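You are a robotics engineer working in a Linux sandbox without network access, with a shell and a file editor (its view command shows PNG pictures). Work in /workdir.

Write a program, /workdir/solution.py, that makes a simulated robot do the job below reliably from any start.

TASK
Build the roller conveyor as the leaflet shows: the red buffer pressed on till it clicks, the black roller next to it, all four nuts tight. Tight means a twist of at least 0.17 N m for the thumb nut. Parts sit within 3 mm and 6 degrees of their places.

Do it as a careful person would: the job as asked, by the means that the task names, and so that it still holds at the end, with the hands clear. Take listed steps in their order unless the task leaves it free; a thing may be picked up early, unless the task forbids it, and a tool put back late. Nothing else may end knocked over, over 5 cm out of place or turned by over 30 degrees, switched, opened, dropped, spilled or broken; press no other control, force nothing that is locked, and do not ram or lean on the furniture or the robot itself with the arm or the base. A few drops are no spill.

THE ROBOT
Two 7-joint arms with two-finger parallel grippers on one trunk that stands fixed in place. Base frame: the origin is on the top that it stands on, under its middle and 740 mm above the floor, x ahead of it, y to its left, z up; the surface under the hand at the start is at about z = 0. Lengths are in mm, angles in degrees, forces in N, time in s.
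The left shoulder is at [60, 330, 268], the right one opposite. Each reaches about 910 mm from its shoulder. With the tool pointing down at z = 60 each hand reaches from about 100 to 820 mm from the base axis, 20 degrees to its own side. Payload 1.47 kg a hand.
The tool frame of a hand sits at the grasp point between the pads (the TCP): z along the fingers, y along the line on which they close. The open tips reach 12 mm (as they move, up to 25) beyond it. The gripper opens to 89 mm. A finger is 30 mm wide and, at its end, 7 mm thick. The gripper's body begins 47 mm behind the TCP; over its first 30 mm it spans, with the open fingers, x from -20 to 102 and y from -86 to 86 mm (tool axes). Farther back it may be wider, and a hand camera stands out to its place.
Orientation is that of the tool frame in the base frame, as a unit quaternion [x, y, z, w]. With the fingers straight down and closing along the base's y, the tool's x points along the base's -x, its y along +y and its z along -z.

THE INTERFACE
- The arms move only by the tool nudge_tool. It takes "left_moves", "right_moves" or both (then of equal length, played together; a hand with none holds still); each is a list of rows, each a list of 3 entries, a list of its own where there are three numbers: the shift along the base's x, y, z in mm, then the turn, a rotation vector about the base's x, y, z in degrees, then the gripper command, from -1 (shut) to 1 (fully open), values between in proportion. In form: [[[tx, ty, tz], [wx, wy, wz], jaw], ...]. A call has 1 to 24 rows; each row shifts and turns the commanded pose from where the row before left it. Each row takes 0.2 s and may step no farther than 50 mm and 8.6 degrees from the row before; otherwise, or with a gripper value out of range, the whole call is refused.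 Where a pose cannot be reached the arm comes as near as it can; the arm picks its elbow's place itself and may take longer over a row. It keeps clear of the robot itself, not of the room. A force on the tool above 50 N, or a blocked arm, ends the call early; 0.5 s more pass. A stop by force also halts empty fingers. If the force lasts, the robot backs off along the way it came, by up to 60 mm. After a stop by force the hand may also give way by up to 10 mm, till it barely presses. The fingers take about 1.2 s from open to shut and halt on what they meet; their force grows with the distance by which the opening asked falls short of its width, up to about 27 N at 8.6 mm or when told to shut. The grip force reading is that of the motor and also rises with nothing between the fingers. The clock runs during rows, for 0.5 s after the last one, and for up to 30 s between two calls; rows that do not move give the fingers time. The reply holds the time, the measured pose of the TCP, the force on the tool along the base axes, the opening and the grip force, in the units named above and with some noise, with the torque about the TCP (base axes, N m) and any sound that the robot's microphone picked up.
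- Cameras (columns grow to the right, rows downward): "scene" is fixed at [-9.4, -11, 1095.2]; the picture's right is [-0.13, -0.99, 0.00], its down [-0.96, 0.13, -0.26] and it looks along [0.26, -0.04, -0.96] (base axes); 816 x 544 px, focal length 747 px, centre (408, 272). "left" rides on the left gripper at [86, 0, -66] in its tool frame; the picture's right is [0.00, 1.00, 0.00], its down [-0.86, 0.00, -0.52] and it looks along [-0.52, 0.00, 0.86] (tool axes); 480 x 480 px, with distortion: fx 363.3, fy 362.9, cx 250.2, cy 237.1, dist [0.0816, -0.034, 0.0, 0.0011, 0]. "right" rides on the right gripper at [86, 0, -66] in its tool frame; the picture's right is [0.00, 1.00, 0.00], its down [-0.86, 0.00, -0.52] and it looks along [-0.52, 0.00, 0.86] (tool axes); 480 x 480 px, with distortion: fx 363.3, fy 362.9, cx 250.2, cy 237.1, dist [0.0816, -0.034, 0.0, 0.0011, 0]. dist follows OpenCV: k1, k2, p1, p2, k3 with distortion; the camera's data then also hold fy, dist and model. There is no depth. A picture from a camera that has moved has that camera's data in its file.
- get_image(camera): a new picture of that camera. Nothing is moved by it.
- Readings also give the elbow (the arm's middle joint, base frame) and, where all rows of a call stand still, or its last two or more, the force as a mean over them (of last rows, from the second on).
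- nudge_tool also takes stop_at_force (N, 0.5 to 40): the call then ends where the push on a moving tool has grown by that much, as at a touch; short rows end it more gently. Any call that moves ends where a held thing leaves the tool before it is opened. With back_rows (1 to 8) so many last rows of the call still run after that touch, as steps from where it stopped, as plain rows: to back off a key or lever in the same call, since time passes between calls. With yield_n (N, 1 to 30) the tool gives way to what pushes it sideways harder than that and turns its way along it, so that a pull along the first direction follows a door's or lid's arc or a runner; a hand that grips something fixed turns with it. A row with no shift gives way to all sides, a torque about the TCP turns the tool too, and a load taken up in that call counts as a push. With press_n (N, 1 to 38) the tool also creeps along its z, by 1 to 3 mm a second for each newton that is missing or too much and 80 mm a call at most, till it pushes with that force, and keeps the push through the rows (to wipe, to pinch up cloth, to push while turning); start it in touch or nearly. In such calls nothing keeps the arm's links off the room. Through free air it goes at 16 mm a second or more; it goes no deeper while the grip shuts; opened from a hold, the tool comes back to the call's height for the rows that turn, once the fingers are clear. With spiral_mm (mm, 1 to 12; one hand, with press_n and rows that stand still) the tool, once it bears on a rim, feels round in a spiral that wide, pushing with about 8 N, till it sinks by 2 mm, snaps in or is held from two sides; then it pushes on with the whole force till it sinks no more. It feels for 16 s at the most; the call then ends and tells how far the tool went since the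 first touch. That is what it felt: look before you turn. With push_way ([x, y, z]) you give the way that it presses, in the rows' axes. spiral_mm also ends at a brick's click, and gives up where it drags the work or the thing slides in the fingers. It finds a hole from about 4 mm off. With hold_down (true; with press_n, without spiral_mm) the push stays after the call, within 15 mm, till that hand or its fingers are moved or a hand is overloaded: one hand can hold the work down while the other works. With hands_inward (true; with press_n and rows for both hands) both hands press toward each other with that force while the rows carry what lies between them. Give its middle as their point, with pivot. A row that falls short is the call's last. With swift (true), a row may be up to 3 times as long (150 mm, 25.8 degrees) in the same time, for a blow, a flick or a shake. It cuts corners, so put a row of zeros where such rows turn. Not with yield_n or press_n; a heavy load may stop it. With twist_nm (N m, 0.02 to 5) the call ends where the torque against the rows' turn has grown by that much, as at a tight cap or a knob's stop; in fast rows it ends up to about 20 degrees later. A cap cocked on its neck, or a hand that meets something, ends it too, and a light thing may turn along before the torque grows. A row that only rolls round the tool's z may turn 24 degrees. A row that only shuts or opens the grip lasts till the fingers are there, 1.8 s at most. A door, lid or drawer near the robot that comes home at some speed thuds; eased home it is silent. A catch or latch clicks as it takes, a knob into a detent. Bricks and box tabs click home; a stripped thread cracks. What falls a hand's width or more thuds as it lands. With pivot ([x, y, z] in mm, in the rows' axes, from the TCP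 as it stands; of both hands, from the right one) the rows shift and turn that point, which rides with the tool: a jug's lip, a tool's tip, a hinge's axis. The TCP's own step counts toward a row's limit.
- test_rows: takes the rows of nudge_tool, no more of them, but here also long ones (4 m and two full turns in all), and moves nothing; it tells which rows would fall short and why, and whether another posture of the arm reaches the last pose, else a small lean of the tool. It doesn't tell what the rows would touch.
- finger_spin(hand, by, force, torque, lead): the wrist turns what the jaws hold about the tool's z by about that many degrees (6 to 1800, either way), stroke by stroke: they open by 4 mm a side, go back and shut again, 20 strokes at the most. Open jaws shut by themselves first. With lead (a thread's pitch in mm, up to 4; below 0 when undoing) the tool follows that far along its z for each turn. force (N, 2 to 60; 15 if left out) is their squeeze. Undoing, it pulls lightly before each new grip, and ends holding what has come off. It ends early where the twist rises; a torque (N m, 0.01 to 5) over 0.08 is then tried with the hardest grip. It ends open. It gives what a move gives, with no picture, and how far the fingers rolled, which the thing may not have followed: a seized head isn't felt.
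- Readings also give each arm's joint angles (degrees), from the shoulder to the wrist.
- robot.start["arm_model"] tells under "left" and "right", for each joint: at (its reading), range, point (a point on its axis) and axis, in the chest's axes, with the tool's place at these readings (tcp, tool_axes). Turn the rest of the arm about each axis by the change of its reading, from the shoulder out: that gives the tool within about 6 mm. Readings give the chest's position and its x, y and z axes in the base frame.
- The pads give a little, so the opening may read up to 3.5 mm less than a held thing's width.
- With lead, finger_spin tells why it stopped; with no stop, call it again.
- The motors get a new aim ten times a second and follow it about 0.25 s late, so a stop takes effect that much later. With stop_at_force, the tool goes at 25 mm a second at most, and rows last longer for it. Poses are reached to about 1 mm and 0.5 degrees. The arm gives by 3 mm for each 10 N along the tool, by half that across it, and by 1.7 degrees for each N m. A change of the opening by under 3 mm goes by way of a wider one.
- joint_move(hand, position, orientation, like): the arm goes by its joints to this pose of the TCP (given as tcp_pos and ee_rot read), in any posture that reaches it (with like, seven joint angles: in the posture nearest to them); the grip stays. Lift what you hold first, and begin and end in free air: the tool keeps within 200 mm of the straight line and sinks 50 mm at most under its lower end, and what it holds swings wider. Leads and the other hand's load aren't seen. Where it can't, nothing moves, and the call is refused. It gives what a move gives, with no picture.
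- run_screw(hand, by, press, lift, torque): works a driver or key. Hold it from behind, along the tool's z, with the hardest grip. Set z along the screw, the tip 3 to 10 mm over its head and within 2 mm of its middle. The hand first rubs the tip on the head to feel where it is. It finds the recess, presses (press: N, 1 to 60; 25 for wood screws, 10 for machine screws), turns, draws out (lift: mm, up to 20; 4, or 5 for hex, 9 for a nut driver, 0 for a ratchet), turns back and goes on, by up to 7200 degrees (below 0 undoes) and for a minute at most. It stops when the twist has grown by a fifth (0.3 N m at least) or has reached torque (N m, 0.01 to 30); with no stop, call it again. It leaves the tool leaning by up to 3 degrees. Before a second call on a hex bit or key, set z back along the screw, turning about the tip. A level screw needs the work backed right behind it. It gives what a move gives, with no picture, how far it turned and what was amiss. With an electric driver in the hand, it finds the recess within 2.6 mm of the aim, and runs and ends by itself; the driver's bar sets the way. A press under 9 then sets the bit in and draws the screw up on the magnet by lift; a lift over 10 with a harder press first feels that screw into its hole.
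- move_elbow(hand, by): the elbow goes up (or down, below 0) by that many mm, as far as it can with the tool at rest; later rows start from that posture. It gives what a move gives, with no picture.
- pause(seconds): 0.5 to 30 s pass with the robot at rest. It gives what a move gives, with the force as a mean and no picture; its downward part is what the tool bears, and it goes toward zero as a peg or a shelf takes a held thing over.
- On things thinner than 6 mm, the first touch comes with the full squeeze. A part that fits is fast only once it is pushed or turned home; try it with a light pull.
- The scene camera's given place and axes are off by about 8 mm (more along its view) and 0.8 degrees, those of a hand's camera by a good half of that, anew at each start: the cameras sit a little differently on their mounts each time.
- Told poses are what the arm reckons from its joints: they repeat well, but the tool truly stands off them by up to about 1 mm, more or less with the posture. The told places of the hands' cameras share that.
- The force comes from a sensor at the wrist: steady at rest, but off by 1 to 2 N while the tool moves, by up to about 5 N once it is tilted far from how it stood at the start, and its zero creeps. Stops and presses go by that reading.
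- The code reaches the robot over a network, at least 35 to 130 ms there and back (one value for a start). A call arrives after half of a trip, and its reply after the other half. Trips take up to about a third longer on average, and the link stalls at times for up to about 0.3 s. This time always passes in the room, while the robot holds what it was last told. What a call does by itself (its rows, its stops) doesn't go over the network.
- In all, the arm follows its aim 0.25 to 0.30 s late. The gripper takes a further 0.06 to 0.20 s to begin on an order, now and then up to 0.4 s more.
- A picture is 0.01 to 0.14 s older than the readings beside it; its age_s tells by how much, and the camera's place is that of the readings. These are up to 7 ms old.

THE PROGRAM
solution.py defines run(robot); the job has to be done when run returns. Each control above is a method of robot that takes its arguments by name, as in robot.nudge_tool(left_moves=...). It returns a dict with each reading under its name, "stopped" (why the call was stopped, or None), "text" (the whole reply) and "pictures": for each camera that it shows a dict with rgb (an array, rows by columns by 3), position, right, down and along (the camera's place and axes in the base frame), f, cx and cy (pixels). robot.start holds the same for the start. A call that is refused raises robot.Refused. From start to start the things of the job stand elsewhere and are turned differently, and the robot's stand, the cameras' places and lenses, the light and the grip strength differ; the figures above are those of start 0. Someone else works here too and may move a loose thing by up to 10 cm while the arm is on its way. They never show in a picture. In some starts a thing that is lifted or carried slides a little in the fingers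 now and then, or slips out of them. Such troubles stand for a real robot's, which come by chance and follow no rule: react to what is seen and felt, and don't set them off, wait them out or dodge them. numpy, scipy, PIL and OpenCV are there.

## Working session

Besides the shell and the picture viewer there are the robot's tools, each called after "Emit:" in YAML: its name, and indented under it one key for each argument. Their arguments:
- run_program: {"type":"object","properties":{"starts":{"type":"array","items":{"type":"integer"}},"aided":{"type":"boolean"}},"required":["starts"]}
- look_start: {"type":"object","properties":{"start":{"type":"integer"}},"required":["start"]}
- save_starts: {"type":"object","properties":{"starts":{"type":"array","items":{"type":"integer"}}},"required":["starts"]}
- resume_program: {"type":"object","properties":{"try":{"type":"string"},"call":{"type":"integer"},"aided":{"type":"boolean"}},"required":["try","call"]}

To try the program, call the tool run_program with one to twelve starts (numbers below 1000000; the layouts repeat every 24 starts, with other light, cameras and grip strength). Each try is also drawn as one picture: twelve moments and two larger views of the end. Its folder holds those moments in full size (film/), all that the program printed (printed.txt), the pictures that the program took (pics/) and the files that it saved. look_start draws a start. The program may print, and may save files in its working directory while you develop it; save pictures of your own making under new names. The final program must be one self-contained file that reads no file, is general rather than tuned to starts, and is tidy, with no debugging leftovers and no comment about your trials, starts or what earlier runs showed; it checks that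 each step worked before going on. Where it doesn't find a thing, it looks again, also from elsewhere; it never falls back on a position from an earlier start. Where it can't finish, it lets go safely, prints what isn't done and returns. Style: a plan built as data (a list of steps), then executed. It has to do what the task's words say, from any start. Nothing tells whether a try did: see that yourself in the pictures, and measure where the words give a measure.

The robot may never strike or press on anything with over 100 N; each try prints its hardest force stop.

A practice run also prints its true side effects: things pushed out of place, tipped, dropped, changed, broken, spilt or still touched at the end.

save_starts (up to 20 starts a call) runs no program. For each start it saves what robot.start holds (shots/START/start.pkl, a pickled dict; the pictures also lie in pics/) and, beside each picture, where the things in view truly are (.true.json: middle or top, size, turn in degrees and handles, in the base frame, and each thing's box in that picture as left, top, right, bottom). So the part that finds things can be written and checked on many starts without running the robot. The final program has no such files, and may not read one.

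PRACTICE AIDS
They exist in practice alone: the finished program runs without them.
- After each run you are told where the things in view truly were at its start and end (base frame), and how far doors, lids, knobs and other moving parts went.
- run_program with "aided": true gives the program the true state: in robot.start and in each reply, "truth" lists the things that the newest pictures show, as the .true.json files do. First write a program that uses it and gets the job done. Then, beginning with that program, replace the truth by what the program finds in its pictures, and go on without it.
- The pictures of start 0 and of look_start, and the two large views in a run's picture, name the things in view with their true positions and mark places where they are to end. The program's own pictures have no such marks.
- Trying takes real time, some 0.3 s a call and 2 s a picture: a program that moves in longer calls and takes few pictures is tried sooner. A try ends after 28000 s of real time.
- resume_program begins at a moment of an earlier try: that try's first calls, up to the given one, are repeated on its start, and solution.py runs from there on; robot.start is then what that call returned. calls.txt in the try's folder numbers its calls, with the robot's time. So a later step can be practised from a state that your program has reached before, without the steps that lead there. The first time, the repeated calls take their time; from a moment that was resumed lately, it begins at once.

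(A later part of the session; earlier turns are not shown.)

```bash
cd /workdir && sed -n 1300,1853p solution.py
```

```text
MEETING_POINT = (370.0, 0.0, 200.0)
TIGHT, FIRM = 0.2, 0.3  # N m: what a nut has to take, and the last twist, unless the fingers slip before it
THREAD_PITCH = 1.0


class Builder:
    """The skills that the plan's steps call on."""

    def __init__(self, robot):
        self.robot, self.sounds = robot, []
        self.left, self.right = Arm(robot, "left", self.sounds), Arm(robot, "right", self.sounds)
        self.arm, self.load = self.left, None
        self.bench = Bench()
        self.failed = []  # tool poses at which the fingers got no hold
        self.slid = {BOARD: np.zeros(3), CRADLE: np.zeros(3)}

    def other_arm(self):
        return self.right if self.arm is self.left else self.left

    def use(self, arm):
        self.arm = arm
        self.other_arm().park()
        return arm

    def arms_for(self, pose):
        """Both arms, the nearer one first."""
        return (self.left, self.right) if pose[1, 3] > 20 else (self.right, self.left)

    # Looking

    def look_round(self, stations):
        """Views straight down from those stations that an arm can get to."""
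        views = []
        for x, y, height in stations[::self.arm.outward]:
            arm = self.use(self.arm if y * self.arm.outward > -120 else self.other_arm())
            arm.gap = FULL_OPENING
            tools = (overhead(x, y, height, yaw * arm.outward) for yaw in (180, 90, 270))
            views += [arm.look_from(tool) for tool in islice(filter(arm.reaches, tools), 1)]
        return views

    def look_closely(self, kind, pose):
        """Three views of a place, from different sides."""
        arm = self.use(self.arms_for(pose)[0])
        arm.gap = FULL_OPENING
        height = max(pose[2, 3] + (190 if kind in BARS else 110), TRAVEL_HEIGHT)

        def standpoint(yaw):
            tool = level(*pose[:2, 3], 0, yaw * arm.outward) @ tool_pose((-0.2 * height, 0, height), 0)
            away = (tool - arm.foot)[:3, 3] * (1, 1, 0)
            tool = shifted(tool, unit(away) * max(LEAST_RADIUS + 25 - np.linalg.norm(away), 0))
            return shifted(tool, (min(460 - tool[0, 3], 0), 0, 0))

        standpoints = filter(arm.reaches, map(standpoint, (50, 150, 250, 200, 100)))
        return [arm.look_from(tool) for tool in islice(standpoints, 3)]

    def find_plate(self):
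        for stations in (WIDE_STATIONS[1:2], WIDE_STATIONS, CLOSE_STATIONS):
            self.bench.seek(self.look_round(stations), PLATE)
            if not self.bench.missing(PLATE):
                return
        raise Trouble("the base plate isn't to be seen")

    def calibrate(self, side):
        arm = self.use(getattr(self, side))
        plate = self.bench.all_of(PLATE)[0]
        x, y, _ = plate.pose[:3, 3]
        views = [arm.look_from(tool_pose((x + ahead, y + beside * arm.outward, 160), yaw * arm.outward))
                 for ahead, beside, yaw in CALIBRATION]
        arm.mount, arm.plate = calibrated(views, plate.pose)
        plate.pose = arm.plate

    def survey(self):
        """Finds all loose things anew. What isn't in its pocket, or may have fallen over, gets a closer look."""
        bench, doubtful = self.bench, []
        bench.loose = []
        for stations in (WIDE_STATIONS, CLOSE_STATIONS, OUTER_STATIONS):
            views = self.look_round(stations)
            for kind in (LEAFLET, *POCKETS, *BARS):
                if kind not in BARS or all(thing.kind is not kind for thing in bench.lost):
                    bench.seek(views, kind)
            for kind in FITTINGS:
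                doubtful += self.follow_traces(views, kind)
            if not any(bench.missing(kind) for kind in KIT):
                return
        bench.accept_likeliest(doubtful)

    def follow_traces(self, views, kind):
        """Notes each stray part that close views show plainly. Gives the doubtful ones, with their scores."""
        bench, doubtful = self.bench, []
        for trace in bench.traces(views, kind):
            close_views = self.look_closely(kind, trace)
            while bench.missing(kind):
                score, pose = bench.identify(close_views, kind, trace)
                if score < PLAIN_SCORE:
                    doubtful.append((score, Thing(kind, pose, stray=True)))
                    break
                bench.loose.append(Thing(kind, pose, stray=True))
        return doubtful

    # Taking hold and setting down

    def has_failed(self, tool):
        return any(distance(tool, failed) < 7 and np.linalg.norm(turn_between(tool, failed)) < 25
                   for failed in self.failed)

    def grasp_options(self, arm, things, grasps, carry):
        """The grasps that have room, each with its thing and the pose to take that in, the best first."""
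        options = []
        for thing in things:
            if any(other.covers(thing) for other in self.bench.others(thing)) and thing.kind in FITTINGS:
                continue
            obstacles = self.bench.obstacles(thing)
            for pose, grasp in product(thing.alike(), grasps):
                tool = grasp.on(pose)
                if arm.may_reach(tool) and arm.may_reach(shifted(tool, carry)) and not self.has_failed(tool):
                    room = room_for(tool, (grasp.gap, grasp.width), obstacles)
                    strain = abs(arm.heading(tool) - 110 * arm.outward) / 100
                    if room > 0.5:
                        options.append((grasp.cost + strain + 2 * max(3.5 - room, 0), thing, pose, grasp))
        return [option[1:] for option in sorted(options, key=lambda option: option[0])]

    def choose_grasp(self, things, grasps, carry=(0, 0, 0)):
        """Chooses an arm, a thing and a grasp with which the thing can then be carried so far."""
        for arm in self.arms_for(things[0].pose):
            for thing, pose, grasp in self.grasp_options(arm, things, grasps, carry)[:12]:
                tool = grasp.on(pose)
                if self.use(arm).reaches(backed(tool, LOOK_DISTANCE), tool, shifted(tool, carry)):
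                    thing.pose = pose
                    return thing, grasp
        return None

    def take_hold(self, thing, grasp):
        arm, bench = self.arm, self.bench
        arm.gap = grasp.gap
        view = arm.look_from(backed(grasp.on(thing.pose), LOOK_DISTANCE))
        views = bench.discounted([view], thing) if thing.stray else [view]
        sighting = refit(views, thing.kind, lengthwise(thing.pose, 7.5))
        bench.lost.append(Thing(thing.kind, thing.pose))
        self.failed.append(grasp.on(thing.pose))
        if sighting.likeness < (0.06 if thing.stray else 0.12) or distance(sighting.pose, thing.pose) > 9:
            raise Trouble(f"the {thing.kind.name} isn't where it was")
        thing.pose = sighting.pose
        goal = grasp.on(thing.pose)
        if not arm.attempt(backed(goal, 30), goal, step=5, rest=1, stop_at_force=5):
            if math.dist(arm.pose[:3, 3], goal[:3, 3]) > 3:
                raise Trouble(f"something keeps the fingers from the {thing.kind.name}")
            arm.move(raised(arm.aim, TIP_MARGIN), rest=1)
        arm.grip(0)
        if not arm.holds(grasp.width):
            raise Trouble(f"the fingers missed the {thing.kind.name}")
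        self.failed.pop()

    def pick_up(self, thing, grasp):
        arm = self.arm
        self.take_hold(thing, grasp)
        start, lift = arm.aim, max(STUD_TOP + 25 - thing.points[:, 2].min(), 20) if thing.stray else 20
        self.load = Load(thing.kind, grasp.squared(inverse(arm.pose) @ thing.pose), grasp.width, thing.quarters)
        self.bench.loose.remove(thing)
        if not arm.attempt(raised(start, lift), step=5, stop_at_force=10):
            self.check_grip()
            self.failed.append(start)
            arm.attempt(start, step=5, stop_at_force=15)
            self.let_go(grasp.gap)
            raise Trouble(f"the {thing.kind.name} is caught on something")

    def let_go(self, gap):
        self.load = None
        self.arm.release(gap)

    def spare_places(self, quarters):
        """Places on the table for the held part, with room to let go of it and to take it again, the nearest first."""
        arm, load, kind = self.arm, self.load, self.load.kind
        obstacles = self.bench.obstacles()
        others = KDTree(obstacles[:, :2])
        next_grasps = righting_grasps(kind, quarters) if quarters else GRASPS[kind][:1]
        rest = kind.rests[quarters].pose
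        places = [level(x, y, 0, yaw) @ rest for x, y in SPARE_PLACES if others.query((x, y))[0] > 35
                  for yaw in range(0, 360, 30)]

        def effort(place):
            cramped = max(LEAST_RADIUS + 60 - distance(place, arm.foot), 0)
            strain = abs(arm.heading(place @ inverse(load.held)) - 110 * arm.outward)
            return distance(place, arm.aim) + 4 * cramped + strain

        for place in sorted(places, key=effort):
            tool, thing = place @ inverse(load.held), Thing(kind, place)
            way = (raised(tool, 40), tool, backed(tool, LOOK_DISTANCE))
            again = (grasp.on(pose) for pose, grasp in product(thing.alike(), next_grasps))
            if (all(map(arm.may_reach, way)) and others.query(thing.points[::5, :2])[0].min() > 25
                    and thing.points[:, 0].min() > 100
                    and all(clearance(pose, load.width + 10, obstacles) > 10 for pose in way)
                    and any(arm.may_reach(pose) and clearance(pose, load.width + 10, obstacles) > 6 for pose in again)):
                yield place

    def set_down(self, quarters):
        """Lays the held part on the table, in one of its rests."""
        arm, load = self.arm, self.load
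        for place in islice(self.spare_places(quarters), 30):
            goal = place @ inverse(load.held)
            if arm.reaches(goal, backed(goal, LOOK_DISTANCE)):
                arm.travel(raised(goal, 30), step=30)
                arm.attempt(raised(goal, -0.5), step=3, rest=1, stop_at_force=3)
                self.check_grip()
                self.let_go(load.width + 10)
                self.bench.loose.append(Thing(load.kind, place, stray=True))
                return
        raise Trouble(f"there is no room to set the {load.kind.name} down")

    def check_grip(self):
        if not self.arm.holds(self.load.width):
            raise Trouble(f"the {self.load.kind.name} has slipped from the fingers")

    # Getting a part to where it can be taken properly

    def make_ready(self, thing):
        """Draws a part's holder out from the arm's foot, or turns the part towards upright, or lays it in the open."""
        kind, quarters = thing.kind, thing.quarters
        holder, arm = self.bench.floor_under(thing.pose), self.arms_for(thing.pose)[0]
        if holder and holder.kind in POCKETS and distance(thing.pose, arm.foot) < LEAST_RADIUS + 12:
            self.slide(holder, self.way_out(holder, thing, arm))
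        elif choice := quarters and self.choose_grasp([thing], righting_grasps(kind, quarters)):
            self.pick_up(*choice)
            if kind in BARS:
                self.pass_over()
            self.set_down(quarters - 1)
        else:
            self.lay_aside(thing)

    def lay_aside(self, thing, *waiting):
        """Lays a part in the open, and before it whatever keeps the fingers from it, even if that is built in."""
        bench = self.bench
        while not (choice := self.choose_grasp([thing], makeshift_grasps(thing.kind, thing.quarters))):
            hindrance = bench.hindrance(thing, *waiting)
            if not hindrance:
                self.failed.clear()
                raise Trouble(f"the fingers can't get at the {thing.kind.name}")
            self.lay_aside(hindrance, thing, *waiting)
        if thing in bench.fixed:
            bench.fixed.remove(thing)
            bench.loose.append(thing)
        thing.stray = True
        self.pick_up(*choice)
        self.set_down(self.load.quarters)

    def pass_over(self):
        """Passes the held bar to the other hand, which takes it from a side that is a quarter turn on."""
        giver, taker, load = self.arm, self.other_arm(), self.load
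        end = np.sign(inverse(load.held)[0, 3])
        meeting = level(*MEETING_POINT, 90 * end * giver.outward) @ frame(turn=(90 * load.quarters - 45, 0, 0))
        giver.travel(meeting @ inverse(load.held), step=30)
        grasp = passing_grasp(load.kind, load.quarters - 1, -end)
        goal = grasp.on(giver.pose @ load.held)
        taker.gap = grasp.gap + 10
        taker.travel(backed(goal, LOOK_DISTANCE))
        if taker.attempt(goal, step=5, rest=1, stop_at_force=5):
            taker.grip(0)
        if taker.holds(grasp.width):
            self.arm, self.load = taker, Load(load.kind, inverse(grasp.tool), grasp.width, load.quarters - 1)
        self.other_arm().release(40)
        self.other_arm().park()
        if self.arm is giver:
            raise Trouble(f"the other hand missed the {load.kind.name}")

    # Holders

    def way_out(self, holder, part, arm):
        """The shortest free shift of a holder that brings its contents, or at least one part, within an arm's reach."""
        contents = self.bench.contents(holder)
        outline = holder.points[::3, :2]
        others = [(KDTree(thing.points[:, :2]), thing.kind in BARS) for thing in self.bench.fixed + self.bench.loose
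                  if thing not in (holder, *contents)]
        for wanted, room_for_bars in ((contents, 28), (contents, 6), ([part], 6)):
            limits = [(tree, min(room_for_bars if is_bar else 6, tree.query(outline)[0].min() - 0.5))
                      for tree, is_bar in others]
            for length, angle in product(range(20, 170, 10), sorted(range(-90, 91, 10), key=abs)):
                shift = apply(level(0, 0, 0, angle), (length, 0, 0))
                swept = np.vstack([outline + share * shift[:2] for share in (0.25, 0.5, 0.75, 1)])
                if (all(distance(shifted(thing.pose, shift), arm.foot) > LEAST_RADIUS + 15 for thing in wanted)
                        and all(tree.query(swept, distance_upper_bound=30)[0].min() > room for tree, room in limits)):
                    return shift
        raise Trouble(f"there is no room to draw the {holder.kind.name} out")

    def slide(self, holder, shift):
        choice = self.choose_grasp([holder], GRASPS[holder.kind], shift)
        if not choice:
            raise Trouble(f"the {holder.kind.name} offers no hold")
        arm, contents = self.arm, self.bench.contents(holder)
        self.take_hold(*choice)
        start, goal = arm.pose, shifted(arm.aim, shift)
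        for _ in range(2):
            if arm.attempt(goal, step=4, rest=2, stop_at_force=25):
                break
        gone = (arm.pose - start)[:3, 3] * (1, 1, 0)
        self.slid[holder.kind] += gone
        self.let_go(choice[1].gap)

        before, expected = holder.pose, shifted(holder.pose, gone)
        sighting = refit(self.look_round([(max(expected[0, 3], 290), expected[1, 3], 350)]), holder.kind,
                         lengthwise(expected, 5))
        if sighting.likeness < 0.2 or np.linalg.norm(shift - gone) > 8:
            raise Trouble(f"the {holder.kind.name} didn't slide as it should")
        for thing in (holder, *contents):
            thing.pose = sighting.pose @ inverse(before) @ thing.pose

    def put_back(self, kind):
        if np.linalg.norm(self.slid[kind]) > 15:
            if self.bench.missing(kind):
                raise Trouble(f"the {kind.name} isn't to be seen")
            self.slide(self.bench.all_of(kind)[0], -self.slid[kind])

    # Putting in

    def best_turn(self, place):
        """A place, turned so that the hand has the most room there and little to turn."""
        arm, load = self.arm, self.load
        obstacles = self.bench.obstacles()

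        def cost(turned):
            tool = turned @ inverse(load.held)
            room = clearance(tool, FITTINGS[load.kind].release, obstacles)
            return 100 * (not arm.may_reach(tool)) + abs(arm.heading(tool) - arm.heading(arm.aim)) / 90 - min(room, 3)

        return min(Thing(load.kind, place).alike(), key=cost)

    def check_load(self):
        """Looks how the part sits in the fingers. It won't do if it has tilted, or a bar is held near its holes."""
        load, view = self.load, self.arm.look()
        sighting = in_hand(view, load)
        held = inverse(view.tool) @ sighting.pose
        if sighting.likeness > 0.15:
            load.held = held
        if sighting.likeness <= 0.15 or held[2, 2] > -0.98 or abs(held[0, 3]) > 95:
            raise Trouble(f"the {load.kind.name} sits askew in the fingers")

    def lower(self, goal, depth):
        """Lowers the held part from just above where it meets its place, and tells whether it went home."""
        arm = self.arm

        def down_to(height, step, force):
            return (arm.holds(self.load.width)
                    and arm.attempt(at_height(arm.aim, goal[2, 3] + height), step=step, stop_at_force=force))

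        if down_to(max(depth - 6, -1), 1.5, 3) and depth > 15:
            down_to(4, 5, 6)
        for _ in range(3):
            height = arm.pose[2, 3] - goal[2, 3]
            if height > depth - 2.5 or (height < 1.5 and (arm.stopped or height < -3)):
                break
            down_to(min(height, 0) - 2, 2, 5)
        snapped = self.load.kind is BUFFER and self.has_clicked()
        return arm.holds(self.load.width) and (snapped or arm.pose[2, 3] - goal[2, 3] < min(depth / 3, 3.5))

    def insert(self, place):
        """Offers the held part to its place till it goes in (True) or slips from the fingers (False)."""
        arm, load, (depth, _, ahead) = self.arm, self.load, FITTINGS[self.load.kind]
        try:
            arm.travel(raised(place @ inverse(load.held), depth + 14), step=30)
            for along, across, turn in OFFERS:
                self.check_grip()
                self.check_load()
                goal = place @ inverse(load.held)
                goal = nudged(goal, apply(level(0, 0, 0, yaw_of(goal)), (ahead + along, across, 0)), (0, 0, turn))
                arm.settle(raised(goal, depth + 3), turn=0.15 if load.kind.rests[0].span else 2)
                if self.lower(goal, depth):
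                    return True
                arm.move(at_height(arm.aim, goal[2, 3] + depth + 8), step=5, rest=2)
        except Trouble:
            if arm.holds(load.width):
                raise
            return False
        raise Trouble(f"the {load.kind.name} doesn't go into its place")

    def sits_in(self, view, kind, place):
        sighting = refit([view], kind, lengthwise(place, 2.5))
        turn = np.linalg.norm(turn_between(place, sighting.pose)) if kind.rests[0].span else 0
        return sighting.likeness > 0.2 and distance(sighting.pose, place) < 2.2 and turn < 3

    def fetch(self, kind):
        """Picks up a part of a kind, a stray one first, and tells so. If it can't yet, it does what comes first."""
        parts = [thing for thing in self.bench.loose if thing.kind is kind]
        parts = ([part for part in parts if part.stray] + self.bench.on_plate())[-1:] or parts
        if not parts:
            raise Trouble(f"no {kind.name} is to be seen")
        choice = parts[0].kind is kind and not parts[0].quarters and self.choose_grasp(parts, GRASPS[kind])
        if choice:
            self.pick_up(*choice)
        else:
            self.make_ready(parts[0])
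        return bool(choice)

    def installed(self, kind, place_on_plate):
        """The part that has been built in at a place, if any."""
        place = self.left.plate @ place_on_plate
        return next((part for part in self.bench.fixed if part.kind is kind and distance(part.pose, place) < 9), None)

    def install(self, kind, place_on_plate):
        if not self.fetch(kind):
            return
        arm, load = self.arm, self.load
        place = self.best_turn(arm.plate @ place_on_plate)
        went_home = self.insert(place)
        if went_home:
            self.let_go(FITTINGS[kind].release)
        else:
            self.clear_hand()
            arm.travel(backed(place @ inverse(load.held), LOOK_DISTANCE + FITTINGS[kind].depth))
        view = arm.look()
        if not (self.sits_in(view, kind, place) or went_home and judged([view], kind, place).colour > 0.3):
            self.bench.lost.append(Thing(kind, place))
            raise Trouble(f"the {kind.name} isn't in its place" if went_home else f"the {kind.name} has fallen")
        self.bench.fixed.append(Thing(kind, place))
        self.bench.lost.clear()
        self.failed.clear()

    def has_clicked(self):
        return self.sounds[-1:] in (["snap"], ["click"])

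    def press_home(self):
        """Presses on the buffer with shut fingers, unless it has clicked already."""
        for force in (20, 35):
            if not self.has_clicked():
                arm, top = self.arm, self.bench.all_of(BUFFER)[0].pose[:3, 3] + (0, 0, 16 + TIP_REACH)
                above = tool_pose(top + (0, 0, 20), 110 * arm.outward)
                arm.travel(above)
                arm.grip(0)
                arm.attempt(raised(above, -22), step=2, stop_at_force=4)
                arm.play([arm.row()] * 10, press_n=force)
                arm.aim = arm.pose
                arm.move(above, step=10)
        if not self.has_clicked():
            raise Trouble("the buffer hasn't clicked")

    def tighten(self, seat_on_plate):
        """Runs a nut down, with the hand centred anew every two turns, till it is tight, and gives it a last twist."""
        arm, nut = self.use(self.left), self.installed(NUT, seat_on_plate)
        seat = arm.plate @ seat_on_plate
        goal = tool_pose(seat[:3, 3] + (0, 0, 22), arm.middle_heading)
        arm.gap = 32
        arm.travel(raised(goal, 30))
        arm.move(raised(goal, 3), step=5, rest=1, stop_at_force=5)
        arm.grip(0)
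        if not arm.holds(GRASPS[NUT][0].width):
            self.bench.fixed.remove(nut)
            raise Trouble("the nut has left its stud")
        arm.grip(32)
        for height in (3, 1, 0, 0, 0):
            arm.move(raised(goal, height), step=5, rest=1, stop_at_force=5)
            if arm.screw_down(720, THREAD_PITCH, TIGHT):
                break
        else:
            raise Trouble("the nut doesn't get tight")
        arm.move(goal, step=5, rest=1, stop_at_force=5)
        arm.grip(0)
        arm.attempt(goal @ frame(turn=(0, 0, 60)), turn_step=3, twist_nm=FIRM)
        self.let_go(32)
        if not self.sits_in(arm.look_from(backed(goal, LOOK_DISTANCE)), NUT, seat):
            raise Trouble("the nut is tight but not down on the bar")
        nut.pose = seat

    # Getting clear

    def clear_hand(self):
        """Sets down whatever the hand holds, and lifts the hand clear."""
        arm, load = self.arm, self.load
        if load and arm.opening > 0.6 * load.width:
            load.width = arm.opening
            self.set_down(load.quarters)
        elif arm.aim[2, 3] < TRAVEL_HEIGHT - 10:
            self.let_go(min(max(arm.opening + 6, 24), FULL_OPENING))
        if load:
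            self.bench.lost.append(Thing(load.kind, arm.pose))
        self.load = None

    def recover(self):
        self.clear_hand()
        self.arm.park()
        if self.right.plate is not None:
            self.survey()

    def retire(self):
        for arm in (self.arm, self.other_arm()):
            arm.park()


# ---------------------------------------------------------------------------------------------
# The plan. Places are in the base plate's frame, whose x runs along its arrow.
# ---------------------------------------------------------------------------------------------

class Step(NamedTuple):
    """A skill with its arguments. With a test, the step is open for as long as that fails; else till it has run."""
    name: str
    skill: Callable
    arguments: tuple = ()
    test: Callable = None


def installing(kind, places):
    return [Step(f"{kind.name} {number} of {len(places)} in its place", Builder.install, (kind, place),
                 test=Builder.installed) for number, place in enumerate(places, 1)]


SIDES = (46.0, -46.0)
BUILDING = [
    Step("find the base plate", Builder.find_plate),
    Step("calibrate the left camera", Builder.calibrate, ("left",)),
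    Step("calibrate the right camera", Builder.calibrate, ("right",)),
    Step("find the parts", Builder.survey),
    *installing(SLEEVE, [level(*stud, 23) for stud in STUDS]),
    *installing(RAIL, [level(0, y, 49) for y in SIDES]),
    *installing(ROLLER, [level(x, 0, 54, 90) for x in NOTCHES[:-1]]),
    *installing(BRAKE, [level(NOTCHES[-1], 0, 54, 90)]),
    *installing(BUFFER, [level(*POST, 66)]),
    Step("red buffer pressed till it clicks", Builder.press_home),
    *installing(GUIDE, [level(0, y, 67) for y in SIDES]),
    *installing(NUT, [level(*stud, 88) for stud in STUDS]),
    *(Step(f"thumb nut {number} tight", Builder.tighten, (level(*stud, 82),)) for number, stud in enumerate(STUDS, 1)),
]
TIDYING = [
    Step("hand empty", Builder.clear_hand),
    Step("peg board back in its place", Builder.put_back, (BOARD,)),
    Step("roller cradle back in its place", Builder.put_back, (CRADLE,)),
    Step("hands clear", Builder.retire),
]
ATTEMPTS = 15


def carry_out(builder, steps):
    """Works at the first open step, with a clear hand and a new look round after each trouble. Gives those left."""
    attempts, finished, troubled = Counter(), set(), False

    def is_done(step):
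        return step.name in finished and (not step.test or step.test(builder, *step.arguments))

    while (left := list(dropwhile(is_done, steps))) and attempts[left[0].name] < ATTEMPTS:
        step = left[0]
        attempts[step.name] += 1
        try:
            if troubled:
                builder.recover()
            step.skill(builder, *step.arguments)
            finished.add(step.name)
            troubled = False
        except Exception as trouble:  # whatever it was, the hand mustn't be left holding a part
            print(f"{step.name}: {trouble}")
            troubled = True
    return [step for step in left if not is_done(step)]


def run(robot):
    builder = Builder(robot)
    undone = carry_out(builder, BUILDING)
    for step in TIDYING:
        undone += carry_out(builder, [step])
    print("Not done: " + "; ".join(step.name for step in undone) if undone else "The conveyor is built.")
```

```bash
cd /workdir && cat dev/build.sh; cat dev/meas.py; cat dev/t12.py; ls -t runs | head -20; df -h /workdir | tail -1
```

```text
#!/bin/bash
cd /workdir; cat src/*.py > dev/main.py; cp dev/main.py solution.py
for t in "$@"; do cat dev/$t.py >> solution.py; done
python3 -c "import ast;ast.parse(open('solution.py').read())"


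def run(robot):
    import glob, json
    arm = Arm(robot, "left", [])
    goals = []
    for f in sorted(glob.glob('/workdir/runs/029_start107/pics/*_left.json'), key=lambda f: int(f.split('/')[-1].split('_')[0])):
        d = json.load(open(f)); c = frame(d['position']); c[:3, :3] = np.array([d[k] for k in ('right', 'down', 'along')]).T
        t = c @ inverse(CAMERA_ON_TOOL)
        if abs(t[2, 3] - 154) < 1.5 and abs(yaw_of(t) - 150) < 2: goals.append(tool_pose((t[0, 3], t[1, 3], 104), 150))
    def walk(o):
        if isinstance(o, dict):
            if o.get('name') == 'thumb nut': yield o
            else:
                for v in o.values(): yield from walk(v)
        elif isinstance(o, list):
            for v in o: yield from walk(v)
    def yaw(goal):
        for h, turn in ((30, 0), (80, -60), (80, 40)):
            arm.move(raised(goal, 30), nudged(goal, (0, 0, h), (0, 0, turn)), step=20, rest=2)
            y = [t['yaw'] for t in walk(robot.get_image(camera='left')['truth']) if math.dist(t['centre'][:2], goal[:2, 3]) < 5]
            if y: break
        arm.move(raised(goal, 30), step=20); arm.move(goal, step=8, rest=1)
        return y[:1]
    out = open('out.txt', 'w')
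    def P(*a): print(*a, file=out, flush=True, end=' | ')
    def twist(goal, step, count):
        arm.grip(0); done = arm.play([arm.row(turn=(0, 0, -step))] * count, twist_nm=0.3); arm.aim = arm.pose; arm.grip(32)
        P('twist', step, 'ran out' if done else 'STOP', yaw(goal))
    def spin(goal):
        tight = arm.screw_down(480, 1.0, 0.3); P('spin', tight, (arm.pose - goal)[:3, 3].round(1), yaw(goal))
    for goal, acts in zip(goals[-4:][::-1], ('ffs', 'sf', 'mms')):
        arm.gap = 32
        arm.travel(raised(goal, 30)); P('\nNUT', goal[:2, 3].round(), 'left at', yaw(goal))
        for a in acts:
            spin(goal) if a == 's' else twist(goal, *dict(f=(23, 5), m=(8, 14))[a])
from dv import *
import json,glob
S={(348,163):0,(348,-73):1,(256,163):2,(256,-73):3}
T={106:(-122,{1:-141,3:-147}),107:(-78,{2:-95,1:-97,0:-119,3:-91}),108:(-88,{2:-108,1:-114}),109:(-64,{3:-87,2:-82}),110:(-97,{2:-115,1:-121}),111:(-86,{3:-110,2:-105}),
112:(-88,{0:-108,2:-110,1:-111}),113:(-61,{3:-86,1:-84,0:-88}),114:(-86,{2:-111,1:-107}),115:(-92,{2:-108,1:-113}),116:(-87,{3:-114,2:-115}),117:(-85,{2:-110,1:-109}),118:(-110,{0:-129,2:-139,3:-139}),
119:(-82,{3:-110,2:-96}),120:(-86,{3:-112,2:-108}),121:(-65,{3:-83,1:-86,0:-85}),122:(-76,{3:-100,2:-99,1:-93}),123:(-75,{3:-96,1:-96,0:-92})}
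for s,(y0,ends) in T.items():
    run=glob.glob(f'/workdir/runs/0[23]*_start{s}')[0];pick=None;turn={}
    for f in sorted(glob.glob(run+'/pics/*_left.json'),key=lambda f:int(f.split('/')[-1].split('_')[0])):
        d=json.load(open(f));c=frame(d['position']);c[:3,:3]=np.array([d[k] for k in('right','down','along')]).T;t=c@inverse(CAMERA_ON_TOOL)
        if t[2,2]>-.995:continue
        if abs(t[2,3]-86.5)<2 and t[1,3]>200:pick=yaw_of(t)
        for p,i in S.items():
            if pick is not None and abs(t[2,3]-157.5)<2 and math.dist(p,t[:2,3])<4:turn[i]=wrapped(yaw_of(t)-pick);pick=None
    print(s,{i+1:round(wrapped(y0+turn[i]-e)) if i in turn else '?' for i,e in sorted(ends.items())},end='; ')
033_start107
032_start107
031_start107
030_start112
030_start116
030_start114
030_start120
030_start113
030_start121
030_start119
030_start117
030_start122
030_start115
030_start118
030_start123
029_start109
029_start106
029_start110
029_start107
029_start111
/dev/vda        252G  8.6G   73G  11% /
```

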